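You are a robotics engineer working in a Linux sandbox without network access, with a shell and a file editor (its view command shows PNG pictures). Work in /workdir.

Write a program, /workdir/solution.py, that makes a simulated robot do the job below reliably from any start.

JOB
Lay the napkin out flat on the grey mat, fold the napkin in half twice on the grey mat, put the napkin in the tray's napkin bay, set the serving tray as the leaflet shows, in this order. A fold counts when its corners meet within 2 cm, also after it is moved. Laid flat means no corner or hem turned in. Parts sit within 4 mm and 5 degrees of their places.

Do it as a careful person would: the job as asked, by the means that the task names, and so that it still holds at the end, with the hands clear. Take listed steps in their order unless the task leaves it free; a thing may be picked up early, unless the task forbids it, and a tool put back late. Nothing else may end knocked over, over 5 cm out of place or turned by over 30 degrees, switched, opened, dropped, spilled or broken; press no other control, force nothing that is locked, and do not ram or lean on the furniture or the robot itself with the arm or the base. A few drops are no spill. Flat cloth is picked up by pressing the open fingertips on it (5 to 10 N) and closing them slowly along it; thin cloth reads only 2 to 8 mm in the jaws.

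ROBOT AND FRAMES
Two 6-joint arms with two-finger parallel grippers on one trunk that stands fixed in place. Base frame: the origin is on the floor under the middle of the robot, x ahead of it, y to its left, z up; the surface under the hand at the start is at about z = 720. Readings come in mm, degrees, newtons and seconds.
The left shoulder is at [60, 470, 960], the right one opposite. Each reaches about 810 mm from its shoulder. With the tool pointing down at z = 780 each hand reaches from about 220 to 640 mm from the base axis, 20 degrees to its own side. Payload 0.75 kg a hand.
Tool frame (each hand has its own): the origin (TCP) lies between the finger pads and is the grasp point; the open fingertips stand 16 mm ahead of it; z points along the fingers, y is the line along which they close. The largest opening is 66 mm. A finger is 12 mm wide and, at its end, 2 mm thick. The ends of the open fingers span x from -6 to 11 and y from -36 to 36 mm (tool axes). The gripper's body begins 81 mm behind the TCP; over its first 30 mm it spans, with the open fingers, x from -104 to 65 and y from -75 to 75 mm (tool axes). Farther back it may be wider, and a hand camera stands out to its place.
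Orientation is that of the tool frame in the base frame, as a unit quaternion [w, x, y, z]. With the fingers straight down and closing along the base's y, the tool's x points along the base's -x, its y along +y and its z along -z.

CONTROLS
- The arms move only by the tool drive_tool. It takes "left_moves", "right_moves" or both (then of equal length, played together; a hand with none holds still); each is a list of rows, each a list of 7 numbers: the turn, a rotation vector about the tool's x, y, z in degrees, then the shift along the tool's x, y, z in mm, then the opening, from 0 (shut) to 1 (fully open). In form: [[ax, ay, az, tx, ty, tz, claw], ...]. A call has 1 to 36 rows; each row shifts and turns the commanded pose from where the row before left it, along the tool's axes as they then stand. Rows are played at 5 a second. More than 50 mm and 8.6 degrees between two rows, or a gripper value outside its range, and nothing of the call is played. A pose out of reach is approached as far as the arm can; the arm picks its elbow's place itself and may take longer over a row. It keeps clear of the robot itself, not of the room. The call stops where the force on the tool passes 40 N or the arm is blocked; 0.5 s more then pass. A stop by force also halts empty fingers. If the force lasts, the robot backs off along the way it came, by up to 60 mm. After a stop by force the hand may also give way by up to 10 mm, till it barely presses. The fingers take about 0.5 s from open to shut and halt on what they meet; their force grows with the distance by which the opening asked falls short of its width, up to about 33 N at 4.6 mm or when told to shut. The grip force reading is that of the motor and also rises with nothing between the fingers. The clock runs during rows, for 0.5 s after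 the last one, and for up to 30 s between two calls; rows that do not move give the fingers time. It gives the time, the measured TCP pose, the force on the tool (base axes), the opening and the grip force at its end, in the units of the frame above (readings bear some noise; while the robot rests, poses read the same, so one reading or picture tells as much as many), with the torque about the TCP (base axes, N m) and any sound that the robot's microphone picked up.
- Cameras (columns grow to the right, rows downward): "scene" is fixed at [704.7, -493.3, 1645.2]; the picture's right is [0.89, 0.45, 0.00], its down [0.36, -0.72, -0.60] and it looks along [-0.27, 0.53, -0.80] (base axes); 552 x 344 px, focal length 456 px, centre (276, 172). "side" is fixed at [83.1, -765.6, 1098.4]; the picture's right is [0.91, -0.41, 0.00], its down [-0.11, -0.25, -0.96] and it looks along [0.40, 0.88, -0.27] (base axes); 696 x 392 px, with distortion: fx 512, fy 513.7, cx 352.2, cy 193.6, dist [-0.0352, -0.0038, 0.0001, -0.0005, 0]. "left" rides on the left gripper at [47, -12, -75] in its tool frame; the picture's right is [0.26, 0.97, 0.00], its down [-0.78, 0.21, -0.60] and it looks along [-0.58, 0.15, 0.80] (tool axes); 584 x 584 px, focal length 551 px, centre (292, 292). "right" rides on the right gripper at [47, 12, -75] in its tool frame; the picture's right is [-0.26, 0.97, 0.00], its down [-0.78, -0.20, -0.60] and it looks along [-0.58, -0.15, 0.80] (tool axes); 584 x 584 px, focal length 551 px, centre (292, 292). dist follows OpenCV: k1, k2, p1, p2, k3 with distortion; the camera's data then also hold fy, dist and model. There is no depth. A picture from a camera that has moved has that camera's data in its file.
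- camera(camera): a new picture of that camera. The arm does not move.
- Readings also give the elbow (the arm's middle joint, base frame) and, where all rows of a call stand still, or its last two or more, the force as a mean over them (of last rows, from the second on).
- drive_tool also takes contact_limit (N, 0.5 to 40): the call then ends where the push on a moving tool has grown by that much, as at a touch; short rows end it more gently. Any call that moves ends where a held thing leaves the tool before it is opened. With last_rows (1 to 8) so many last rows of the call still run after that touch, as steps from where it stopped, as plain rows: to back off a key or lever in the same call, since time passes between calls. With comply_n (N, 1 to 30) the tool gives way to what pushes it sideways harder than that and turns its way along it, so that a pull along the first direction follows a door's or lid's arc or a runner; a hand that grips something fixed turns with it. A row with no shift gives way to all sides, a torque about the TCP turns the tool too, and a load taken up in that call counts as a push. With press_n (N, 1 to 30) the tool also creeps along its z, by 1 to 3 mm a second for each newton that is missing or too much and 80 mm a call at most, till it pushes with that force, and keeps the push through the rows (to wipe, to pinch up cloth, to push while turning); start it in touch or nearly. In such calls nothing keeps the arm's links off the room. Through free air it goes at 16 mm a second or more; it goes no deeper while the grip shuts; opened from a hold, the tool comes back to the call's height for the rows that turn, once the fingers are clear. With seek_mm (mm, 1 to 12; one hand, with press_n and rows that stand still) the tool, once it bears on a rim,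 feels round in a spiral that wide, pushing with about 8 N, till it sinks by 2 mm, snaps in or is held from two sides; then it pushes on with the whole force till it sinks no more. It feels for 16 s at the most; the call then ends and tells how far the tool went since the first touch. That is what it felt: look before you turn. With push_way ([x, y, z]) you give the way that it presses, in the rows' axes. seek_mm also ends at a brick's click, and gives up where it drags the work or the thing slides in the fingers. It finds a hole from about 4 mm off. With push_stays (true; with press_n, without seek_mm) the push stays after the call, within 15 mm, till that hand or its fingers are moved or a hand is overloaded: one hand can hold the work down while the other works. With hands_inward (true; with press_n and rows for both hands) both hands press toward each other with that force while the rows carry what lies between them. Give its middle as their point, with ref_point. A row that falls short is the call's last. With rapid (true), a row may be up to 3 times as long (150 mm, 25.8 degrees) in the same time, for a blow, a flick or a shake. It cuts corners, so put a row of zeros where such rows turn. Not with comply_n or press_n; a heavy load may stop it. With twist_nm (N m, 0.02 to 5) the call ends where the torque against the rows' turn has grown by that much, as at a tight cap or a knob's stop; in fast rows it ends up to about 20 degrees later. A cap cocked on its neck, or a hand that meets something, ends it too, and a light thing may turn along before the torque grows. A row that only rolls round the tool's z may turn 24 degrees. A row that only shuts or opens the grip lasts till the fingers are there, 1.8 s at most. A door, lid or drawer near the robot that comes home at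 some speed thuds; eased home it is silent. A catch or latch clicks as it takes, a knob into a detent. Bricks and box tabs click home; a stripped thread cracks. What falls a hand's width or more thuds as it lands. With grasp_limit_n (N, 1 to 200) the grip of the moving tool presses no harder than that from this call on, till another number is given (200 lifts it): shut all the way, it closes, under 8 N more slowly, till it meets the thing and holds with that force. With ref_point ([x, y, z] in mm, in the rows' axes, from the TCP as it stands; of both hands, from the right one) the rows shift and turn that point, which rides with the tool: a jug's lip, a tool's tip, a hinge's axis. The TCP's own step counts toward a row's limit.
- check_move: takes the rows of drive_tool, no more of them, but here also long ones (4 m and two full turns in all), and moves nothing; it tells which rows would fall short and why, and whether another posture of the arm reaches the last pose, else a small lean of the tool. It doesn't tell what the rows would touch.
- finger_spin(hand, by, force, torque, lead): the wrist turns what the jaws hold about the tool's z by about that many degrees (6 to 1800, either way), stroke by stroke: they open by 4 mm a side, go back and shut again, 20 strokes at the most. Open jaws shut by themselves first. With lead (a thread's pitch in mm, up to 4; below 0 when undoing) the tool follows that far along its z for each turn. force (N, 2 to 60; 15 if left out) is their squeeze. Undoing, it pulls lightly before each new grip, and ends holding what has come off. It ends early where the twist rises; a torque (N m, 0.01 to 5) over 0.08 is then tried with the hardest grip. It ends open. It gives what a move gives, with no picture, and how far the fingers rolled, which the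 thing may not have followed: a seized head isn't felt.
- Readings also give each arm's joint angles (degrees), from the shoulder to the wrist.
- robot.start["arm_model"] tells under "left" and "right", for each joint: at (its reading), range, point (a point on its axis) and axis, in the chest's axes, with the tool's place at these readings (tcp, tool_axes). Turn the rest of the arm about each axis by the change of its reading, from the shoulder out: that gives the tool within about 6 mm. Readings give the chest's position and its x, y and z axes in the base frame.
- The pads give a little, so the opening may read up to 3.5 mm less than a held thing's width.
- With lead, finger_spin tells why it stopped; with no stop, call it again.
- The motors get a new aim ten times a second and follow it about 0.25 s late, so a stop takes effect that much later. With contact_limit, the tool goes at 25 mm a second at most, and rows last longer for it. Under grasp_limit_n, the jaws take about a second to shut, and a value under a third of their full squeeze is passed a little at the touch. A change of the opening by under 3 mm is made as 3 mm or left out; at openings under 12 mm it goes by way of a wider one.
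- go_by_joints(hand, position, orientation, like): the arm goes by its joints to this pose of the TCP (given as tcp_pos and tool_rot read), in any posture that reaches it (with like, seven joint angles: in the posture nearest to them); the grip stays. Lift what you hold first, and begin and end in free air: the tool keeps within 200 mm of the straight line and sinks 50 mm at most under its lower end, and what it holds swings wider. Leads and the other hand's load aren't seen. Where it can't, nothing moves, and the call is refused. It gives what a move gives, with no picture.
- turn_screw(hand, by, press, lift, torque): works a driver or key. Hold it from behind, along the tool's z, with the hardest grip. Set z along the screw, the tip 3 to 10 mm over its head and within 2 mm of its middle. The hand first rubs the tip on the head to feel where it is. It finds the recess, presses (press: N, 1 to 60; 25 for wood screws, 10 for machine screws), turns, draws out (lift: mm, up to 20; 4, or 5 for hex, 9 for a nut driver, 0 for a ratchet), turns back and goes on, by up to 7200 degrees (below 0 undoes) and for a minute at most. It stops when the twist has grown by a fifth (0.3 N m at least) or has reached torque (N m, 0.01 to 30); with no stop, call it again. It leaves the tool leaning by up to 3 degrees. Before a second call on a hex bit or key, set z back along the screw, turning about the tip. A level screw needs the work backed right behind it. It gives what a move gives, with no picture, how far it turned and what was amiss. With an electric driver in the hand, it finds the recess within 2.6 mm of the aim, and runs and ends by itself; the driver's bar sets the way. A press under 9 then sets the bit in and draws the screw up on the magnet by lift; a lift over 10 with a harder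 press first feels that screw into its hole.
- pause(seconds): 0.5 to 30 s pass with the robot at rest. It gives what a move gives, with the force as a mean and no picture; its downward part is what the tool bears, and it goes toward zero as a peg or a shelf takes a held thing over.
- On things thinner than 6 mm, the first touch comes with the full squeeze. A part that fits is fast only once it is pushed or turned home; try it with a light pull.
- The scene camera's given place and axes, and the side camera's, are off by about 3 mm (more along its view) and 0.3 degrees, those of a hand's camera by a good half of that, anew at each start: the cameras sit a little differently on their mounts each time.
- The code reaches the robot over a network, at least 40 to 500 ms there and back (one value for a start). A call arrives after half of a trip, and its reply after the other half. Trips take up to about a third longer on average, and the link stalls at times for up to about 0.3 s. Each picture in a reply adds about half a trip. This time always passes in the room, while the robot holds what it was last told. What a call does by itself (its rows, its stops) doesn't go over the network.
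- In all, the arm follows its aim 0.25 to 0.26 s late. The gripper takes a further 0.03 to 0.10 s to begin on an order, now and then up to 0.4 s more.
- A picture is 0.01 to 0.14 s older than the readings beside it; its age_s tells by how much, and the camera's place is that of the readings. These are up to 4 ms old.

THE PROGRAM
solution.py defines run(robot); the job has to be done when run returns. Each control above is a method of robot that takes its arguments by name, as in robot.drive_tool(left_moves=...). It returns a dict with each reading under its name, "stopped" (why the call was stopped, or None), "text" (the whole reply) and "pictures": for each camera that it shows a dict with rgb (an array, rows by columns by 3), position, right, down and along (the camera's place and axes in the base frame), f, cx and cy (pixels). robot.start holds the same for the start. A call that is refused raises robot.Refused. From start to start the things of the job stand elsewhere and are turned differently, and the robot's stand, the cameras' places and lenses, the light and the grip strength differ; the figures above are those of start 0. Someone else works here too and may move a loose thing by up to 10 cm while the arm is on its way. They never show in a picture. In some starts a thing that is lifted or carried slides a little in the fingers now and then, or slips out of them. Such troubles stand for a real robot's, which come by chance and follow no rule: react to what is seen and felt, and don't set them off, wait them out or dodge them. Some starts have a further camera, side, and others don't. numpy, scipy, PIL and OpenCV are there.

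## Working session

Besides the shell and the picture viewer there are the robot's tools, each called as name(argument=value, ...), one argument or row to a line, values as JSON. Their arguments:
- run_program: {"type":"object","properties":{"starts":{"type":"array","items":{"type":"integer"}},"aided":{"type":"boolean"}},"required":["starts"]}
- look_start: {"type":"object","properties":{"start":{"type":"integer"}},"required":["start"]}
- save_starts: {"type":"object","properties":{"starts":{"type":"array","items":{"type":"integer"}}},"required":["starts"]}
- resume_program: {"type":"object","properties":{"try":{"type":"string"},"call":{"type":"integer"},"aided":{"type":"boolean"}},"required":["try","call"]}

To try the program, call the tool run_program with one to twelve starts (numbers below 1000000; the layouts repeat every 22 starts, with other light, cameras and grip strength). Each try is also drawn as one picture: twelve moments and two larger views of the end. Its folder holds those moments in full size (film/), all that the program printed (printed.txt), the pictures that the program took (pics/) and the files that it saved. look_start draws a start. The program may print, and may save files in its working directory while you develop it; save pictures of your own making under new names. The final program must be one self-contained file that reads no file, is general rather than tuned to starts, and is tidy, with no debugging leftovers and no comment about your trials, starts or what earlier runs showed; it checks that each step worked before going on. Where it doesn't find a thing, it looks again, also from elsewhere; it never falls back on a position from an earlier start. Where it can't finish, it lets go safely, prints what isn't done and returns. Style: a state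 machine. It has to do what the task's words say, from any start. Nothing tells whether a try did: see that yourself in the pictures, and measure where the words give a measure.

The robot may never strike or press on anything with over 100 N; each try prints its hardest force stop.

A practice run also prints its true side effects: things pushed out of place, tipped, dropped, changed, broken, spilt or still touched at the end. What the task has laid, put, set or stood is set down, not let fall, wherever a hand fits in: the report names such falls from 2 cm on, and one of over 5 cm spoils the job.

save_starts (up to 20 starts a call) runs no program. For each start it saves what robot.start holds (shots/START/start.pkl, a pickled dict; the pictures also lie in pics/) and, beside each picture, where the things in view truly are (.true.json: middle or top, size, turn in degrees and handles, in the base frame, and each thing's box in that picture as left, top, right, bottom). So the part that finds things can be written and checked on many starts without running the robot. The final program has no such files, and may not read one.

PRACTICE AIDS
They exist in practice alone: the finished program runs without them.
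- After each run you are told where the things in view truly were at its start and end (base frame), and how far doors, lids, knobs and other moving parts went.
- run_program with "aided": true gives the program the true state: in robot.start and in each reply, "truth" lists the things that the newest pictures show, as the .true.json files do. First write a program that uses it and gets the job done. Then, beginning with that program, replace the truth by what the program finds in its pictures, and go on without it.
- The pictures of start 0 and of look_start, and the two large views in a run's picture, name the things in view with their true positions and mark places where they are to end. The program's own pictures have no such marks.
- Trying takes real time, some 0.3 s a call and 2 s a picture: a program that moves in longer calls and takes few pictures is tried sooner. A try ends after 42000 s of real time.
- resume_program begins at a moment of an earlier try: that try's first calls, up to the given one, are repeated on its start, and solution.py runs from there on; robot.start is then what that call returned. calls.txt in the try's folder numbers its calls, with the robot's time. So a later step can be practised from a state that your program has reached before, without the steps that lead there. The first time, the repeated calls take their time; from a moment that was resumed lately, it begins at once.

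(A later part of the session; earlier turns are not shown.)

```bash
cd /workdir/tools && sed -n 12,80p dry.py | cut -c1-260
```

```text
    def say(s,*a):
        if (S._D.state,a[0],a[1]) not in s.said: s.said.add((S._D.state,a[0],a[1])); print('   ',S._D.state,*a)
    def rep(s): return dict(s.st,stopped=None,text='')
    def drive_tool(s,**kw):
        n_=len(kw.get('left_moves',kw.get('right_moves')))
        for k in range(n_):
          for n,a in s.arms.items():
            if n+'_moves' not in kw: continue
            r=kw[n+'_moves'][k]; P,R=s.pose[n]; q=np.array(s.st[n+'_joint angles'])[a.MOVING]
            if max(np.linalg.norm(r[:3])/8.6,np.linalg.norm(r[3:6])/50)>(3 if kw.get('rapid') else 1): s.say('long row',n,r)
            P=P+R@r[3:6]; R=R@S.turn(r[:3]); s.st[n+'_grip_width']=max(r[6]*66,2.2)
            if not a.reaches(P,R,0): s.say('unreachable',n,P,a.solve(P,R))
            q2=a.solve(P,R,q)
            if q2 is not None:
                if abs(q2-q).max()>30: s.say('jump',n,q,q2)
                q=q2
            s.pose[n]=(P,R); x,y,z,w=Rot.from_matrix(R).as_quat()
            s.st.update({n+'_tcp_pos':P,n+'_tool_rot':[w,x,y,z],n+'_joint angles':np.insert(q,2,0)})
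          B={n:s.balls(n) for n in s.arms}; g=(np.linalg.norm(B['left'][:,None,:3]-B['right'][None,:,:3],axis=-1)-B['left'][:,None,3]-B['right'][None,:,3]).min()
          if g<10: s.say('arms near','',round(g),s.pose['left'][0],s.pose['right'][0])
          for n in B:
              low=(B[n][2:,2]-B[n][2:,3]).min()
              if low<742: s.say('body low',n,round(low),s.pose[n][0])
          s.track.append((S._D.state,B))
        s.st['time']+=0.5+0.2*n_
        return s.rep()
    def balls(s,n):
        a=s.arms[n]; P,R=s.pose[n]; q=np.array(s.st[n+'_joint angles'])[a.MOVING]; pl=a.chain(q)[3]
        H=np.array([[0,0,8,8],[0,0,-40,26],[-30,0,-96,44],[0,0,-96,38],[0,0,-150,35],[0,0,-200,35],[0,60,-96,20],[0,-60,-96,20],[55,-12*a.side,-85,28]],float)
        return np.array([[*(P+R@h[:3]),h[3]] for h in H]+[[*(pl[2]+(pl[3]-pl[2])*t),35] for t in np.linspace(0,1,7)])
    def pause(s,seconds): s.st['time']+=seconds; return s.rep()
    def camera(s,camera): return dict(pictures={camera:s.start['pictures']['left']},text='')
rng=np.random.default_rng(int(os.environ.get('SEED',0)))
def lying(frame):
    def mosaic(views,images,points):
        u=frame.own(points); m=frame.margin(points)>0
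        return np.where(m,0.03+0.1*((np.sin(u[...,0]/S.CHECK*2*np.pi)>0)*1.0+(np.sin(u[...,1]/S.CHECK*2*np.pi)>0)),0).astype(np.float32)
    G['mosaic']=mosaic
class Hang:
    def __init__(s,views,grip):
        s.tip=grip+[*rng.uniform(-55,55,2),-(Hang.L.pop(0) if Hang.L else 490)]; s.sure=True; s.h=S.heading(rng.uniform(0,180))
    def section(s,h): return s.tip+UP*h,s.h*h
G['Hanging']=Hang; G['gaps']=lambda:[0]; G['save_state']=lambda *a:None; G['pickle']=types.SimpleNamespace(dump=lambda *a:None,load=pickle.load)
J=S.Job; look=J.look_down
def look_down(self,spot,*a,**k):
    st=S._D.state; N=S.NAPKIN; F=S.Frame; j=rng.uniform(-10,10,3)*[1,1,0]; y=rng.uniform(-4,4)
    if st=='lift_napkin': f=F(self.napkin_place,0,(160,160))
    elif st=='take_neighbour':
        c=S.at(self.right.tips,720)+S.heading(rng.uniform(105,125))*rng.uniform(180,310); w=S.bearing(self.right.tips-c); f=F(c+S.heading(w+45)*140,w,(198,198))
    elif st=='spread':
        self.n=getattr(self,'n',0)+1; f=F(self.napkin_place+j,(-17 if self.n==1 else -7)+y,(N,N))
    elif st=='pinch_hem': f=F(S.at(self.right.tips,720)+self.crease*(N/2-20),S.bearing(self.crease)-90,(N,N))
    elif st=='settle_strip':
        self.m=getattr(self,'m',0)+1; f=F(self.napkin_place+j,self.napkin_yaw+y*(self.m>1),(N/2,N))
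    elif st=='turn_strip': f=F(self.napkin_place+j,self.napkin_yaw+y,(N/2,N))
    elif st=='fold_second': f=F(S.at(self.right.tips,720)+self.crease*40,S.bearing(self.crease),(N/2,N))
    else: f=F(self.napkin_place+j,self.napkin_yaw+y,(N/2,N/2))
    lying(f); return look(self,spot,*a,**k)
J.look_down=look_down
close=J.look_at_square
def look_closely(self,level):
    lying(S.Frame(self.napkin_place,self.napkin_yaw,(186,186))); H=np.full((93,93),2.)
    if S._D.state=='check_square' and not self.flaps: H[:76,30:50]=15
    G['relief']=lambda *a:H; return close(self,level)
J.look_at_square=look_closely; G['arch_mouth']=lambda v,spot,way:spot; G['red_stripe']=lambda *a:7.4
if __name__=='__main__':
  for no in eval(sys.argv[1]):
    Hang.L=[300,300] if no%2 else []; T=truth(no); r=Fake(no); S._D.opt={'troubles':0,**(json.loads(sys.argv[2]) if len(sys.argv)>2 else {})}; job=J(S.dev_body(r)); S._D.begun=0; print('start',no)
    t=T['serving tray']; job.tray=S.Frame(t['centre'],t['yaw']+90,S.TRAY_SIZE); job.mat=S.Frame(T['grey mat'].get('top') or T['grey mat']['centre'],0,S.MAT_SIZE); job.napkin_place=job.tray.place(-30,0)
```

```bash
cd /workdir/tools && time python3 dry.py "[3,10]" '{"until":"find_parts"}' 2>&1 | tail -20
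```

```text
start 3
    fold_first body low right 742 [368.5 173.5 777.9]
    take_end body low left 740 [462.3 172.2 734.7]
    stow body low left 741 [492.9 361.1 735.9]
    time 431
start 10
    fold_first body low right 742 [368.5 173.5 777.8]
    take_end body low left 741 [540.8 415.7 735.9]
    stow body low left 741 [468.1 599.1 735.7]
    time 299
real	0m11.412s
user	0m11.782s
sys	0m0.275s
```

run_program(
  starts=[98,121,144,167,102,125,148,171,106,129,132,162],
  aided=true,
)

```text
start 98: the program ran to its end; ended at 853 s after 516 calls; force stops 0; side effects: none; picture: runs/216_start98/film.png
truly, at the start (base frame, mm): napkin middle [393.0, 200.0, 747.0], its own corners [[318.0, 310.0, 727.0], [327.0, 138.0, 727.0], [386.0, 191.0, 797.0], [496.0, 282.0, 727.0]], 21% lying open; grey mat top [518.0, 570.0, 720.0], turned -90.0 degrees; serving tray middle [423.0, 203.0, 730.0], turned -98.0 degrees; oil cruet middle [350.0, -143.0, 767.0], turned 151.0 degrees; yellow stopper middle [411.0, -47.0, 733.0], turned -2.0 degrees; salt pot middle [269.0, -73.0, 743.0], turned 100.0 degrees; blue lid middle [573.0, -166.0, 732.0], turned -26.0 degrees; oregano pot middle [427.0, -177.0, 743.0], turned 14.0 degrees; green lid middle [478.0, -9.0, 732.0], turned 55.0 degrees; pepper pot middle [255.0, -151.0, 743.0], turned -120.0 degrees; black lid middle [566.0, -64.0, 732.0], turned -8.0 degrees; olive oil tin middle [312.0, -325.0, 740.0], turned 0.0 degrees; caper jar middle [443.0, -325.0, 753.0], turned -90.0 degrees; sea salt box middle [533.0, -320.0, 740.0], turned -86.0 degrees
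truly, at the end (base frame, mm): napkin middle [379.0, 183.0, 731.0], its own corners [[493.0, 241.0, 727.0], [490.0, 228.0, 727.0], [422.0, 308.0, 739.0], [473.0, 228.0, 729.0]], 25% lying open; grey mat top [518.0, 570.0, 720.0], turned -90.0 degrees; tray's napkin bay top [384.0, 209.0, 726.0], turned -98.0 degrees; serving tray middle [424.0, 203.0, 730.0], turned -98.0 degrees; oil cruet middle [350.0, -143.0, 767.0], turned 151.0 degrees; yellow stopper middle [411.0, -47.0, 733.0], turned -2.0 degrees; salt pot middle [269.0, -73.0, 743.0], turned 100.0 degrees; blue lid middle [573.0, -166.0, 732.0], turned -26.0 degrees; oregano pot middle [427.0, -177.0, 743.0], turned 14.0 degrees; green lid middle [478.0, -9.0, 732.0], turned 55.0 degrees; pepper pot middle [255.0, -151.0, 743.0], turned -120.0 degrees; black lid middle [566.0, -64.0, 732.0], turned -8.0 degrees; olive oil tin middle [312.0, -325.0, 740.0], turned 0.0 degrees; brown carton left wall middle [368.0, -490.0, 728.0], turned to 2.0 degrees (shut 90.0, open 0.0); caper jar middle [443.0, -325.0, 753.0], turned -90.0 degrees; brown carton left top flap middle [450.0, -490.0, 728.0], turned to 0.0 degrees (shut 90.0, open 0.0)
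truly, parts that move: brown carton left bottom flap turns from 90 (shut) to 0 (open) degrees: 0 at the start, 0 to 0 on the way, 0 at the end; brown carton left wall turns from 90 (shut) to 0 (open) degrees: 2 at the start, 2 to 2 on the way, 2 at the end; brown carton front bottom flap turns from 90 (shut) to 0 (open) degrees: 0 at the start, 0 to 0 on the way, 0 at the end; brown carton left top flap turns from 90 (shut) to 0 (open) degrees: 0 at the start, 0 to 0 on the way, 0 at the end
take_neighbour: no neighbouring corner lies bare
take_end: the fingers did not get hold of the cloth
take_end: the fingers did not get hold of the cloth
^^^^^^^^^
SystemError: out of real time

start 121: the program ran to its end; ended at 694 s after 353 calls; force stops 0; side effects: none; picture: runs/216_start121/film.png
truly, at the start (base frame, mm): napkin middle [454.0, 46.0, 747.0], its own corners [[362.0, 143.0, 727.0], [399.0, -26.0, 727.0], [448.0, 36.0, 797.0], [542.0, 145.0, 727.0]], 21% lying open; grey mat top [568.0, 420.0, 720.0], turned -90.0 degrees; tray's napkin bay top [443.0, 53.0, 726.0], turned -89.0 degrees; serving tray middle [483.0, 54.0, 730.0], turned -89.0 degrees; oil cruet middle [561.0, -192.0, 767.0], turned -93.0 degrees; yellow stopper middle [673.0, -303.0, 733.0], turned -124.0 degrees; salt pot middle [477.0, -245.0, 743.0], turned -82.0 degrees; blue lid middle [478.0, -318.0, 732.0], turned 104.0 degrees; oregano pot middle [471.0, -167.0, 743.0], turned -83.0 degrees; green lid middle [338.0, -212.0, 732.0], turned -68.0 degrees; pepper pot middle [560.0, -287.0, 743.0], turned -101.0 degrees; black lid middle [368.0, -304.0, 732.0], turned -111.0 degrees; olive oil tin middle [362.0, -475.0, 740.0], turned 0.0 degrees
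truly, at the end (base frame, mm): napkin middle [441.0, 50.0, 729.0], its own corners [[530.0, 136.0, 728.0], [530.0, 132.0, 727.0], [530.0, 141.0, 735.0], [529.0, 141.0, 727.0]], 25% lying open; grey mat top [568.0, 420.0, 720.0], turned -90.0 degrees; tray's napkin bay top [443.0, 53.0, 726.0], turned -89.0 degrees; serving tray middle [483.0, 54.0, 730.0], turned -89.0 degrees; oil cruet middle [561.0, -192.0, 767.0], turned -93.0 degrees; yellow stopper middle [673.0, -303.0, 733.0], turned -124.0 degrees; salt pot middle [477.0, -245.0, 743.0], turned -82.0 degrees; blue lid middle [478.0, -318.0, 732.0], turned 104.0 degrees; oregano pot middle [471.0, -167.0, 743.0], turned -83.0 degrees; green lid middle [338.0, -212.0, 732.0], turned -68.0 degrees; pepper pot middle [560.0, -287.0, 743.0], turned -101.0 degrees; black lid middle [368.0, -304.0, 732.0], turned -111.0 degrees; olive oil tin middle [362.0, -475.0, 740.0], turned 0.0 degrees; caper jar middle [493.0, -475.0, 753.0], turned -90.0 degrees
truly, parts that move: brown carton left bottom flap turns from 90 (shut) to 0 (open) degrees: 0 at the start, 0 to 0 on the way, 0 at the end; brown carton left wall turns from 90 (shut) to 0 (open) degrees: 2 at the start, 2 to 2 on the way, 2 at the end; brown carton left top flap turns from 90 (shut) to 0 (open) degrees: 0 at the start, 0 to 0 on the way, 0 at the end

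start 144: the program ran to its end; ended at 679 s after 400 calls; force stops 0; side effects: none; picture: runs/216_start144/film.png
truly, at the start (base frame, mm): napkin middle [470.0, -55.0, 747.0], its own corners [[391.0, 53.0, 727.0], [407.0, -119.0, 727.0], [463.0, -64.0, 797.0], [570.0, 32.0, 727.0]], 21% lying open; grey mat top [568.0, 320.0, 720.0], turned -90.0 degrees; tray's napkin bay top [460.0, -47.0, 726.0], turned -96.0 degrees; serving tray middle [500.0, -51.0, 730.0], turned -96.0 degrees; oil cruet middle [653.0, -349.0, 767.0], turned -63.0 degrees; yellow stopper middle [638.0, -283.0, 733.0], turned 119.0 degrees; salt pot middle [502.0, -270.0, 743.0], turned -93.0 degrees; blue lid middle [487.0, -378.0, 732.0], turned 43.0 degrees; oregano pot middle [422.0, -300.0, 743.0], turned -60.0 degrees; green lid middle [396.0, -407.0, 732.0], turned -133.0 degrees; pepper pot middle [310.0, -297.0, 743.0], turned 149.0 degrees; black lid middle [301.0, -384.0, 732.0], turned -100.0 degrees
truly, at the end (base frame, mm): napkin middle [456.0, -33.0, 730.0], its own corners [[546.0, 49.0, 727.0], [567.0, 24.0, 730.0], [568.0, 24.0, 732.0], [560.0, 32.0, 730.0]], 26% lying open; grey mat top [568.0, 320.0, 720.0], turned -90.0 degrees; tray's napkin bay top [460.0, -47.0, 726.0], turned -96.0 degrees; serving tray middle [500.0, -51.0, 730.0], turned -96.0 degrees; oil cruet middle [653.0, -349.0, 767.0], turned -63.0 degrees; yellow stopper middle [638.0, -283.0, 733.0], turned 119.0 degrees; salt pot middle [502.0, -270.0, 743.0], turned -93.0 degrees; blue lid middle [487.0, -378.0, 732.0], turned 43.0 degrees; oregano pot middle [422.0, -300.0, 743.0], turned -60.0 degrees; green lid middle [396.0, -407.0, 732.0], turned -133.0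 degrees; pepper pot middle [310.0, -297.0, 743.0], turned 149.0 degrees; black lid middle [301.0, -384.0, 732.0], turned -100.0 degrees; olive oil tin middle [362.0, -575.0, 740.0], turned 0.0 degrees
truly, parts that move: brown carton left bottom flap turns from 90 (shut) to 0 (open) degrees: 0 at the start, 0 to 0 on the way, 0 at the end

start 167: the program ran to its end; ended at 604 s after 315 calls; force stops 0; side effects: none; picture: runs/216_start167/film.png
truly, at the start (base frame, mm): napkin middle [455.0, 15.0, 747.0], its own corners [[372.0, 120.0, 727.0], [393.0, -52.0, 727.0], [448.0, 5.0, 797.0], [552.0, 104.0, 727.0]], 21% lying open; grey mat top [568.0, 420.0, 720.0], turned -90.0 degrees; tray's napkin bay top [444.0, 23.0, 726.0], turned -94.0 degrees; serving tray middle [484.0, 20.0, 730.0], turned -94.0 degrees; oil cruet middle [652.0, -290.0, 767.0], turned -179.0 degrees; yellow stopper middle [451.0, -296.0, 733.0], turned 156.0 degrees; salt pot middle [565.0, -201.0, 743.0], turned 58.0 degrees; blue lid middle [639.0, -182.0, 732.0], turned 158.0 degrees; oregano pot middle [583.0, -301.0, 743.0], turned 67.0 degrees; green lid middle [482.0, -171.0, 732.0], turned -93.0 degrees; pepper pot middle [321.0, -196.0, 743.0], turned -38.0 degrees; black lid middle [398.0, -230.0, 732.0], turned -135.0 degrees; brown carton back bottom flap middle [331.0, -815.0, 731.0], turned to 0.0 degrees (shut 90.0, open 0.0); brown carton front bottom flap middle [331.0, -675.0, 722.0], turned to 0.0 degrees (shut 90.0, open 0.0); brown carton left bottom flap middle [335.0, -640.0, 728.0], turned to 0.0 degrees (shut 90.0, open 0.0); brown carton back wall middle [418.0, -815.0, 731.0], turned to 178.0 degrees (shut 90.0, open 0.0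)
truly, at the end (base frame, mm): napkin middle [455.0, 18.0, 730.0], its own corners [[552.0, 107.0, 728.0], [546.0, 86.0, 731.0], [551.0, 80.0, 732.0], [548.0, 111.0, 727.0]], 26% lying open; grey mat top [568.0, 420.0, 720.0], turned -90.0 degrees; tray's napkin bay top [439.0, 12.0, 726.0], turned -91.0 degrees; serving tray middle [479.0, 11.0, 730.0], turned -91.0 degrees; oil cruet middle [652.0, -290.0, 767.0], turned -179.0 degrees; yellow stopper middle [451.0, -296.0, 733.0], turned 156.0 degrees; salt pot middle [565.0, -201.0, 743.0], turned 58.0 degrees; blue lid middle [639.0, -182.0, 732.0], turned 158.0 degrees; oregano pot middle [583.0, -301.0, 743.0], turned 67.0 degrees; green lid middle [482.0, -171.0, 732.0], turned -93.0 degrees; pepper pot middle [321.0, -196.0, 743.0], turned -38.0 degrees; black lid middle [398.0, -230.0, 732.0], turned -135.0 degrees; olive oil tin middle [362.0, -475.0, 740.0], turned 0.0 degrees; caper jar middle [493.0, -475.0, 753.0], turned -90.0 degrees
truly, parts that move: brown carton back bottom flap turns from 90 (shut) to 0 (open) degrees: 0 at the start, 0 to 0 on the way, 0 at the end; brown carton front bottom flap turns from 90 (shut) to 0 (open) degrees: 0 at the start, 0 to 0 on the way, 0 at the end; brown carton left bottom flap turns from 90 (shut) to 0 (open) degrees: 0 at the start, 0 to 0 on the way, 0 at the end; brown carton back wall turns from 90 (shut) to 0 (open) degrees: 178 at the start, 178 to 178 on the way, 178 at the end; brown carton left wall turns from 90 (shut) to 0 (open) degrees: 2 at the start, 2 to 2 on the way, 2 at the end; brown carton left top flap turns from 90 (shut) to 0 (open) degrees: 0 at the start, 0 to 0 on the way, 0 at the end

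start 102: the program ran to its end; ended at 588 s after 355 calls; force stops 0; side effects: none; picture: runs/216_start102/film.png
truly, at the start (base frame, mm): napkin middle [415.0, 73.0, 747.0], its own corners [[334.0, 179.0, 727.0], [352.0, 7.0, 727.0], [408.0, 63.0, 797.0], [513.0, 160.0, 727.0]], 21% lying open; grey mat top [568.0, 420.0, 720.0], turned -90.0 degrees; serving tray middle [444.0, 77.0, 730.0], turned -95.0 degrees; oil cruet middle [549.0, -239.0, 767.0], turned 122.0 degrees; yellow stopper middle [370.0, -236.0, 733.0], turned -101.0 degrees; salt pot middle [639.0, -277.0, 743.0], turned -172.0 degrees; blue lid middle [523.0, -317.0, 732.0], turned 49.0 degrees; oregano pot middle [389.0, -354.0, 743.0], turned 141.0 degrees; green lid middle [445.0, -207.0, 732.0], turned -121.0 degrees; pepper pot middle [307.0, -213.0, 743.0], turned -80.0 degrees; black lid middle [313.0, -288.0, 732.0], turned -73.0 degrees; caper jar middle [493.0, -475.0, 753.0], turned -90.0 degrees; olive oil tin middle [362.0, -475.0, 740.0], turned 0.0 degrees; sea salt box middle [583.0, -470.0, 740.0], turned -86.0 degrees; tray leaflet middle [800.0, -107.0, 853.0], turned -90.0 degrees; shipping label middle [643.0, -595.0, 795.0], turned -90.0 degrees
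truly, at the end (base frame, mm): napkin middle [407.0, 81.0, 729.0], its own corners [[511.0, 155.0, 727.0], [480.0, 159.0, 727.0], [488.0, 151.0, 761.0], [498.0, 148.0, 734.0]], 26% lying open; grey mat top [568.0, 420.0, 720.0], turned -90.0 degrees; tray's napkin bay top [405.0, 81.0, 726.0], turned -95.0 degrees; serving tray middle [445.0, 77.0, 730.0], turned -95.0 degrees; oil cruet middle [549.0, -239.0, 767.0], turned 122.0 degrees; yellow stopper middle [370.0, -236.0, 733.0], turned -101.0 degrees; salt pot middle [639.0, -277.0, 743.0], turned -172.0 degrees; blue lid middle [523.0, -317.0, 732.0], turned 49.0 degrees; oregano pot middle [389.0, -354.0, 743.0], turned 141.0 degrees; green lid middle [445.0, -207.0, 732.0], turned -121.0 degrees; pepper pot middle [307.0, -213.0, 743.0], turned -80.0 degrees; black lid middle [313.0, -288.0, 732.0], turned -73.0 degrees; olive oil tin middle [362.0, -475.0, 740.0], turned 0.0 degrees; caper jar middle [493.0, -475.0, 753.0], turned -90.0 degrees
truly, parts that move: brown carton left bottom flap turns from 90 (shut) to 0 (open) degrees: 0 at the start, 0 to 0 on the way, 0 at the end; brown carton left wall turns from 90 (shut) to 0 (open) degrees: 2 at the start, 2 to 2 on the way, 2 at the end; brown carton left top flap turns from 90 (shut) to 0 (open) degrees: 0 at the start, 0 to 0 on the way, 0 at the end

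start 125: the program ran to its end; ended at 581 s after 353 calls; force stops 0; side effects: none; picture: runs/216_start125/film.png
truly, at the start (base frame, mm): napkin middle [463.0, 75.0, 747.0], its own corners [[397.0, 191.0, 727.0], [392.0, 18.0, 727.0], [455.0, 67.0, 797.0], [572.0, 149.0, 727.0]], 21% lying open; grey mat top [568.0, 420.0, 720.0], turned -90.0 degrees; tray's napkin bay top [454.0, 84.0, 726.0], turned -103.0 degrees; serving tray middle [493.0, 75.0, 730.0], turned -103.0 degrees; oil cruet middle [620.0, -204.0, 767.0], turned -150.0 degrees; yellow stopper middle [626.0, -287.0, 733.0], turned -177.0 degrees; salt pot middle [481.0, -202.0, 743.0], turned -73.0 degrees; blue lid middle [538.0, -285.0, 732.0], turned -99.0 degrees; oregano pot middle [548.0, -218.0, 743.0], turned -94.0 degrees; green lid middle [388.0, -306.0, 732.0], turned -72.0 degrees; pepper pot middle [312.0, -167.0, 743.0], turned 160.0 degrees; black lid middle [389.0, -220.0, 732.0], turned -132.0 degrees
truly, at the end (base frame, mm): napkin middle [469.0, 75.0, 730.0], its own corners [[576.0, 152.0, 728.0], [574.0, 149.0, 727.0], [567.0, 132.0, 739.0], [578.0, 133.0, 728.0]], 26% lying open; grey mat top [568.0, 420.0, 720.0], turned -90.0 degrees; tray's napkin bay top [453.0, 84.0, 726.0], turned -103.0 degrees; serving tray middle [492.0, 76.0, 730.0], turned -103.0 degrees; oil cruet middle [620.0, -204.0, 767.0], turned -150.0 degrees; yellow stopper middle [626.0, -287.0, 733.0], turned -177.0 degrees; salt pot middle [481.0, -202.0, 743.0], turned -73.0 degrees; blue lid middle [538.0, -285.0, 732.0], turned -99.0 degrees; oregano pot middle [548.0, -218.0, 743.0], turned -94.0 degrees; green lid middle [388.0, -306.0, 732.0], turned -72.0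 degrees; pepper pot middle [312.0, -167.0, 743.0], turned 160.0 degrees; black lid middle [389.0, -220.0, 732.0], turned -132.0 degrees; olive oil tin middle [362.0, -475.0, 740.0], turned 0.0 degrees; caper jar middle [493.0, -475.0, 753.0], turned -90.0 degrees; brown carton left wall middle [418.0, -640.0, 728.0], turned to 2.0 degrees (shut 90.0, open 0.0); brown carton left top flap middle [500.0, -640.0, 728.0], turned to 0.0 degrees (shut 90.0, open 0.0)
truly, parts that move: brown carton left top flap turns from 90 (shut) to 0 (open) degrees: 0 at the start, 0 to 0 on the way, 0 at the end; brown carton left wall turns from 90 (shut) to 0 (open) degrees: 2 at the start, 2 to 2 on the way, 2 at the end
take_end: the fingers did not get hold of the cloth
stow: the fingers did not get hold of the cloth
stow: the fingers did not get hold of the cloth

start 148: the program ran to its end; ended at 1019 s after 560 calls; force stops 0; side effects: table napkin is still touched; picture: runs/216_start148/film.png
truly, at the start (base frame, mm): napkin middle [386.0, 42.0, 747.0], its own corners [[327.0, 162.0, 727.0], [312.0, -10.0, 727.0], [378.0, 35.0, 797.0], [499.0, 110.0, 727.0]], 21% lying open; grey mat top [518.0, 370.0, 720.0], turned -90.0 degrees; serving tray middle [416.0, 41.0, 730.0], turned -106.0 degrees; oil cruet middle [466.0, -344.0, 767.0], turned 120.0 degrees; yellow stopper middle [559.0, -166.0, 733.0], turned -94.0 degrees; salt pot middle [438.0, -250.0, 743.0], turned -107.0 degrees; blue lid middle [533.0, -250.0, 732.0], turned -52.0 degrees; oregano pot middle [287.0, -196.0, 743.0], turned -33.0 degrees; green lid middle [370.0, -372.0, 732.0], turned -28.0 degrees; pepper pot middle [351.0, -292.0, 743.0], turned 155.0 degrees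; black lid middle [265.0, -325.0, 732.0], turned -116.0 degrees; caper jar middle [443.0, -525.0, 753.0], turned -90.0 degrees; olive oil tin middle [312.0, -525.0, 740.0], turned 0.0 degrees; sea salt box middle [533.0, -520.0, 740.0], turned -86.0 degrees; tray leaflet middle [776.0, -168.0, 853.0], turned -89.0 degrees
truly, at the end (base frame, mm): napkin middle [333.0, 16.0, 1243.0], its own corners [[379.0, -6.0, 1004.0], [322.0, 102.0, 1140.0], [329.0, 44.0, 1454.0], [370.0, -6.0, 1191.0]], 8% lying open; grey mat top [518.0, 370.0, 720.0], turned -90.0 degrees; serving tray middle [419.0, 41.0, 730.0], turned -106.0 degrees; oil cruet middle [466.0, -344.0, 767.0], turned 120.0 degrees; yellow stopper middle [559.0, -166.0, 733.0], turned -94.0 degrees; salt pot middle [438.0, -250.0, 743.0], turned -107.0 degrees; blue lid middle [533.0, -250.0, 732.0], turned -52.0 degrees; oregano pot middle [287.0, -196.0, 743.0], turned -33.0 degrees; green lid middle [370.0, -372.0, 732.0], turned -28.0 degrees; pepper pot middle [351.0, -292.0, 743.0], turned 155.0 degrees; black lid middle [265.0, -325.0, 732.0], turned -116.0 degrees; tray leaflet middle [776.0, -168.0, 853.0], turned -89.0 degrees
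truly, parts that move: brown carton left bottom flap turns from 90 (shut) to 0 (open) degrees: 0 at the start, 0 to 0 on the way, 0 at the end; brown carton left wall turns from 90 (shut) to 0 (open) degrees: 2 at the start, 2 to 2 on the way, 2 at the end; brown carton left top flap turns from 90 (shut) to 0 (open) degrees: 0 at the start, 0 to 0 on the way, 0 at the end
take_end: the fingers did not get hold of the cloth
stow: the fingers did not get hold of the cloth
stow: the fingers did not get hold of the cloth
stow: the fingers did not get hold of the cloth
stow: the fingers did not get hold of the cloth
stow: the fingers did not get hold of the cloth
stow: the fingers did not get hold of the cloth
^^^^^^^^^
SystemError: out of real time

start 171: the program ran to its end; ended at 900 s after 448 calls; force stops 0; side effects: none; picture: runs/216_start171/film.png
truly, at the start (base frame, mm): napkin middle [353.0, 30.0, 747.0], its own corners [[290.0, 147.0, 727.0], [281.0, -25.0, 727.0], [345.0, 21.0, 797.0], [464.0, 101.0, 727.0]], 21% lying open; grey mat top [468.0, 420.0, 720.0], turned -90.0 degrees; serving tray middle [383.0, 30.0, 730.0], turned -104.0 degrees; oil cruet middle [512.0, -187.0, 767.0], turned -7.0 degrees; yellow stopper middle [425.0, -185.0, 733.0], turned -169.0 degrees; salt pot middle [311.0, -214.0, 743.0], turned 176.0 degrees; blue lid middle [394.0, -286.0, 732.0], turned 86.0 degrees; oregano pot middle [536.0, -288.0, 743.0], turned -164.0 degrees; green lid middle [312.0, -302.0, 732.0], turned -73.0 degrees; pepper pot middle [222.0, -200.0, 743.0], turned -65.0 degrees; black lid middle [244.0, -303.0, 732.0], turned 99.0 degrees; olive oil tin middle [262.0, -475.0, 740.0], turned 0.0 degrees
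truly, at the end (base frame, mm): napkin middle [478.0, 394.0, 721.0], its own corners [[238.0, 288.0, 724.0], [367.0, 634.0, 721.0], [719.0, 505.0, 722.0], [583.0, 156.0, 721.0]], 99% lying open; grey mat top [468.0, 420.0, 720.0], turned -90.0 degrees; tray's napkin bay top [344.0, 39.0, 726.0], turned -104.0 degrees; serving tray middle [383.0, 29.0, 730.0], turned -104.0 degrees; oil cruet middle [512.0, -187.0, 767.0], turned -7.0 degrees; yellow stopper middle [425.0, -185.0, 733.0], turned -169.0 degrees; salt pot middle [311.0, -214.0, 743.0], turned 176.0 degrees; blue lid middle [394.0, -286.0, 732.0], turned 86.0 degrees; oregano pot middle [536.0, -288.0, 743.0], turned -164.0 degrees; green lid middle [312.0, -302.0, 732.0], turned -73.0 degrees; pepper pot middle [222.0, -200.0, 743.0], turned -65.0 degrees; black lid middle [244.0, -303.0, 732.0], turned 99.0 degrees; folded t-shirt middle [371.0, 849.0, 751.0], turned -89.0 degrees; folded t-shirt middle [368.0, 852.0, 730.0], turned -91.0 degrees; olive oil tin middle [262.0, -475.0, 740.0], turned 0.0 degrees; laundry tub middle [703.0, 850.0, 762.0], turned -90.0 degrees
truly, parts that move: brown carton left wall turns from 90 (shut) to 0 (open) degrees: 2 at the start, 2 to 2 on the way, 2 at the end; brown carton left bottom flap turns from 90 (shut) to 0 (open) degrees: 0 at the start, 0 to 0 on the way, 0 at the end; brown carton left top flap turns from 90 (shut) to 0 (open) degrees: 0 at the start, 0 to 0 on the way, 0 at the end; brown carton front bottom flap turns from 90 (shut) to 0 (open) degrees: 0 at the start, 0 to 0 on the way, 0 at the end
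take_neighbour: no neighbouring corner lies bare
take_end: the fingers did not get hold of the cloth
take_end: the fingers did not get hold of the cloth
take_end: the fingers did not get hold of the cloth
take_end: the fingers did not get hold of the cloth
^^^^^^^^^
SystemError: out of real time

start 106: the program ran to its end; ended at 1113 s after 611 calls; force stops 0; side effects: table napkin is still touched; picture: runs/216_start106/film.png
truly, at the start (base frame, mm): napkin middle [352.0, 163.0, 747.0], its own corners [[247.0, 246.0, 727.0], [307.0, 84.0, 727.0], [347.0, 153.0, 797.0], [425.0, 273.0, 727.0]], 21% lying open; grey mat top [468.0, 520.0, 720.0], turned -90.0 degrees; tray's napkin bay top [340.0, 169.0, 726.0], turned -81.0 degrees; serving tray middle [379.0, 175.0, 730.0], turned -81.0 degrees; oil cruet middle [503.0, -117.0, 767.0], turned -167.0 degrees; yellow stopper middle [572.0, -83.0, 733.0], turned -58.0 degrees; salt pot middle [423.0, -112.0, 743.0], turned 78.0 degrees; blue lid middle [464.0, -202.0, 732.0], turned -100.0 degrees; oregano pot middle [335.0, -61.0, 743.0], turned 7.0 degrees; green lid middle [235.0, -243.0, 732.0], turned 81.0 degrees; pepper pot middle [320.0, -173.0, 743.0], turned -131.0 degrees; black lid middle [209.0, -98.0, 732.0], turned -131.0 degrees; caper jar middle [393.0, -375.0, 753.0], turned -90.0 degrees; olive oil tin middle [262.0, -375.0, 740.0], turned 0.0 degrees; sea salt box middle [483.0, -370.0, 740.0], turned -86.0 degrees; tray leaflet middle [704.0, -18.0, 853.0], turned -89.0 degrees
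truly, at the end (base frame, mm): napkin middle [464.0, 551.0, 722.0], its own corners [[254.0, 395.0, 721.0], [619.0, 344.0, 721.0], [671.0, 708.0, 732.0], [318.0, 743.0, 741.0]], 97% lying open; grey mat top [468.0, 520.0, 720.0], turned -90.0 degrees; tray's napkin bay top [340.0, 169.0, 726.0], turned -81.0 degrees; serving tray middle [379.0, 176.0, 730.0], turned -81.0 degrees; oil cruet middle [503.0, -117.0, 767.0], turned -167.0 degrees; yellow stopper middle [572.0, -83.0, 733.0], turned -58.0 degrees; salt pot middle [423.0, -112.0, 743.0], turned 78.0 degrees; blue lid middle [464.0, -202.0, 732.0], turned -100.0 degrees; oregano pot middle [335.0, -61.0, 743.0], turned 7.0 degrees; green lid middle [235.0, -243.0, 732.0], turned 81.0 degrees; pepper pot middle [320.0, -173.0, 743.0], turned -131.0 degrees; black lid middle [209.0, -98.0, 732.0], turned -131.0 degrees; folded t-shirt middle [371.0, 949.0, 751.0], turned -89.0 degrees; folded t-shirt middle [368.0, 952.0, 730.0], turned -91.0 degrees; olive oil tin middle [262.0, -375.0, 740.0], turned 0.0 degrees; caper jar middle [393.0, -375.0, 753.0], turned -90.0 degrees
truly, parts that move: brown carton left bottom flap turns from 90 (shut) to 0 (open) degrees: 0 at the start, 0 to 0 on the way, 0 at the end; brown carton left wall turns from 90 (shut) to 0 (open) degrees: 2 at the start, 2 to 2 on the way, 2 at the end
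spread: the napkin does not lie flat
spread: the napkin does not lie flat
^^^^^^^^^
SystemError: out of real time

start 129: the program ran to its end; ended at 747 s after 403 calls; force stops 0; side effects: none; picture: runs/216_start129/film.png
truly, at the start (base frame, mm): napkin middle [420.0, 146.0, 747.0], its own corners [[342.0, 254.0, 727.0], [356.0, 82.0, 727.0], [413.0, 136.0, 797.0], [521.0, 231.0, 727.0]], 21% lying open; grey mat top [568.0, 520.0, 720.0], turned -90.0 degrees; serving tray middle [450.0, 149.0, 730.0], turned -97.0 degrees; oil cruet middle [643.0, -55.0, 767.0], turned 118.0 degrees; yellow stopper middle [480.0, -200.0, 733.0], turned 96.0 degrees; salt pot middle [551.0, -117.0, 743.0], turned -176.0 degrees; blue lid middle [619.0, -153.0, 732.0], turned 159.0 degrees; oregano pot middle [432.0, -135.0, 743.0], turned -17.0 degrees; green lid middle [403.0, -212.0, 732.0], turned -81.0 degrees; pepper pot middle [362.0, -96.0, 743.0], turned -104.0 degrees; black lid middle [310.0, -164.0, 732.0], turned 85.0 degrees; olive oil tin middle [362.0, -375.0, 740.0], turned 0.0 degrees; caper jar middle [493.0, -375.0, 753.0], turned -90.0 degrees
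truly, at the end (base frame, mm): napkin middle [480.0, 230.0, 733.0], its own corners [[365.0, 76.0, 727.0], [348.0, 284.0, 740.0], [638.0, 439.0, 729.0], [335.0, 249.0, 730.0]], 41% lying open; grey mat top [568.0, 520.0, 720.0], turned -90.0 degrees; tray's napkin bay top [410.0, 153.0, 726.0], turned -96.0 degrees; serving tray middle [450.0, 149.0, 730.0], turned -96.0 degrees; oil cruet middle [643.0, -55.0, 767.0], turned 118.0 degrees; yellow stopper middle [480.0, -200.0, 733.0], turned 96.0 degrees; salt pot middle [551.0, -117.0, 743.0], turned -176.0 degrees; blue lid middle [619.0, -153.0, 732.0], turned 159.0 degrees; oregano pot middle [432.0, -135.0, 743.0], turned -17.0 degrees; green lid middle [403.0, -212.0, 732.0], turned -81.0 degrees; pepper pot middle [362.0, -96.0, 743.0], turned -104.0 degrees; black lid middle [310.0, -164.0, 732.0], turned 85.0 degrees; olive oil tin middle [362.0, -375.0, 740.0], turned 0.0 degrees; caper jar middle [493.0, -375.0, 753.0], turned -90.0 degrees; brown carton left bottom flap middle [335.0, -540.0, 728.0], turned to 0.0 degrees (shut 90.0, open 0.0); brown carton left wall middle [418.0, -540.0, 728.0], turned to 2.0 degrees (shut 90.0, open 0.0)
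truly, parts that move: brown carton left bottom flap turns from 90 (shut) to 0 (open) degrees: 0 at the start, 0 to 0 on the way, 0 at the end; brown carton left wall turns from 90 (shut) to 0 (open) degrees: 2 at the start, 2 to 2 on the way, 2 at the end; brown carton left top flap turns from 90 (shut) to 0 (open) degrees: 0 at the start, 0 to 0 on the way, 0 at the end; brown carton front bottom flap turns from 90 (shut) to 0 (open) degrees: 0 at the start, 0 to 0 on the way, 0 at the end
take_neighbour: no neighbouring corner lies bare
take_neighbour: no neighbouring corner lies bare
take_neighbour: no neighbouring corner lies bare
take_neighbour: no neighbouring corner lies bare
take_neighbour: no neighbouring corner lies bare
^^^^^^^^^
SystemError: out of real time

start 132: the program ran to its end; ended at 477 s after 276 calls; force stops 0; side effects: none; picture: runs/216_start132/film.png
truly, at the start (base frame, mm): napkin middle [333.0, 119.0, 747.0], its own corners [[267.0, 235.0, 727.0], [263.0, 62.0, 727.0], [325.0, 111.0, 797.0], [442.0, 194.0, 727.0]], 21% lying open; grey mat top [468.0, 520.0, 720.0], turned -90.0 degrees; serving tray middle [363.0, 120.0, 730.0], turned -102.0 degrees; oil cruet middle [547.0, -129.0, 767.0], turned -163.0 degrees; yellow stopper middle [545.0, -200.0, 733.0], turned -137.0 degrees; salt pot middle [290.0, -90.0, 743.0], turned 93.0 degrees; blue lid middle [442.0, -228.0, 732.0], turned -61.0 degrees; oregano pot middle [417.0, -126.0, 743.0], turned -5.0 degrees; green lid middle [299.0, -188.0, 732.0], turned -81.0 degrees; pepper pot middle [219.0, -120.0, 743.0], turned 157.0 degrees; black lid middle [228.0, -198.0, 732.0], turned -110.0 degrees; caper jar middle [393.0, -375.0, 753.0],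 turned -90.0 degrees; sea salt box middle [483.0, -370.0, 740.0], turned -86.0 degrees; olive oil tin middle [262.0, -375.0, 740.0], turned 0.0 degrees; tray leaflet middle [732.0, -8.0, 853.0], turned -90.0 degrees; shipping label middle [543.0, -495.0, 795.0], turned -90.0 degrees
truly, at the end (base frame, mm): napkin middle [327.0, 116.0, 730.0], its own corners [[438.0, 177.0, 727.0], [421.0, 181.0, 727.0], [435.0, 172.0, 732.0], [443.0, 183.0, 727.0]], 26% lying open; grey mat top [468.0, 520.0, 720.0], turned -90.0 degrees; tray's napkin bay top [324.0, 128.0, 726.0], turned -102.0 degrees; serving tray middle [363.0, 120.0, 730.0], turned -102.0 degrees; oil cruet middle [547.0, -129.0, 767.0], turned -163.0 degrees; yellow stopper middle [545.0, -200.0, 733.0], turned -137.0 degrees; salt pot middle [290.0, -90.0, 743.0], turned 93.0 degrees; blue lid middle [442.0, -228.0, 732.0], turned -61.0 degrees; oregano pot middle [417.0, -126.0, 743.0], turned -5.0 degrees; green lid middle [299.0, -188.0, 732.0], turned -81.0 degrees; pepper pot middle [219.0, -120.0, 743.0], turned 157.0 degrees; black lid middle [228.0, -198.0, 732.0], turned -110.0 degrees; olive oil tin middle [262.0, -375.0, 740.0], turned 0.0 degrees; caper jar middle [393.0, -375.0, 753.0], turned -90.0 degrees; sea salt box middle [483.0, -370.0, 740.0], turned -86.0 degrees; brown carton left top flap middle [400.0, -540.0, 728.0], turned to 0.0 degrees (shut 90.0, open 0.0)
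truly, parts that move: brown carton left top flap turns from 90 (shut) to 0 (open) degrees: 0 at the start, 0 to 0 on the way, 0 at the end; brown carton left bottom flap turns from 90 (shut) to 0 (open) degrees: 0 at the start, 0 to 0 on the way, 0 at the end; brown carton left wall turns from 90 (shut) to 0 (open) degrees: 2 at the start, 2 to 2 on the way, 2 at the end

start 162: the program ran to its end; ended at 466 s after 246 calls; force stops 0; side effects: none; picture: runs/216_start162/film.png
truly, at the start (base frame, mm): napkin middle [412.0, 164.0, 747.0], its own corners [[314.0, 253.0, 727.0], [363.0, 88.0, 727.0], [407.0, 153.0, 797.0], [493.0, 268.0, 727.0]], 21% lying open; grey mat top [518.0, 570.0, 720.0], turned -90.0 degrees; tray's napkin bay top [401.0, 170.0, 726.0], turned -85.0 degrees; serving tray middle [441.0, 173.0, 730.0], turned -85.0 degrees; oil cruet middle [500.0, -188.0, 767.0], turned -46.0 degrees; yellow stopper middle [632.0, -152.0, 733.0], turned -135.0 degrees; salt pot middle [408.0, -65.0, 743.0], turned 65.0 degrees; blue lid middle [351.0, -159.0, 732.0], turned -94.0 degrees; oregano pot middle [621.0, -63.0, 743.0], turned 3.0 degrees; green lid middle [309.0, -61.0, 732.0], turned -52.0 degrees; pepper pot middle [534.0, -86.0, 743.0], turned 80.0 degrees; black lid middle [277.0, -147.0, 732.0], turned -53.0 degrees; olive oil tin middle [312.0, -325.0, 740.0], turned 0.0 degrees
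truly, at the end (base frame, mm): napkin middle [410.0, 152.0, 728.0], its own corners [[487.0, 250.0, 727.0], [486.0, 247.0, 727.0], [496.0, 245.0, 731.0], [497.0, 249.0, 727.0]], 26% lying open; grey mat top [518.0, 570.0, 720.0], turned -90.0 degrees; tray's napkin bay top [400.0, 169.0, 726.0], turned -84.0 degrees; serving tray middle [440.0, 173.0, 730.0], turned -84.0 degrees; oil cruet middle [500.0, -188.0, 767.0], turned -46.0 degrees; yellow stopper middle [632.0, -152.0, 733.0], turned -135.0 degrees; salt pot middle [408.0, -65.0, 743.0], turned 65.0 degrees; blue lid middle [351.0, -159.0, 732.0], turned -94.0 degrees; oregano pot middle [621.0, -63.0, 743.0], turned 3.0 degrees; green lid middle [309.0, -61.0, 732.0], turned -52.0 degrees; pepper pot middle [534.0, -86.0, 743.0], turned 80.0 degrees; black lid middle [277.0, -147.0, 732.0], turned -53.0 degrees; olive oil tin middle [312.0, -325.0, 740.0], turned 0.0 degrees; caper jar middle [443.0, -325.0, 753.0], turned -90.0 degrees; brown carton left bottom flap middle [285.0, -490.0, 728.0], turned to 0.0 degrees (shut 90.0, open 0.0); brown carton left wall middle [368.0, -490.0, 728.0], turned to 2.0 degrees (shut 90.0, open 0.0)
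truly, parts that move: brown carton left bottom flap turns from 90 (shut) to 0 (open) degrees: 0 at the start, 0 to 0 on the way, 0 at the end; brown carton left wall turns from 90 (shut) to 0 (open) degrees: 2 at the start, 2 to 2 on the way, 2 at the end; brown carton back bottom flap turns from 90 (shut) to 0 (open) degrees: 0 at the start, 0 to 0 on the way, 0 at the end; brown carton left top flap turns from 90 (shut) to 0 (open) degrees: 0 at the start, 0 to 0 on the way, 0 at the end; brown carton front bottom flap turns from 90 (shut) to 0 (open) degrees: 0 at the start, 0 to 0 on the way, 0 at the end
```

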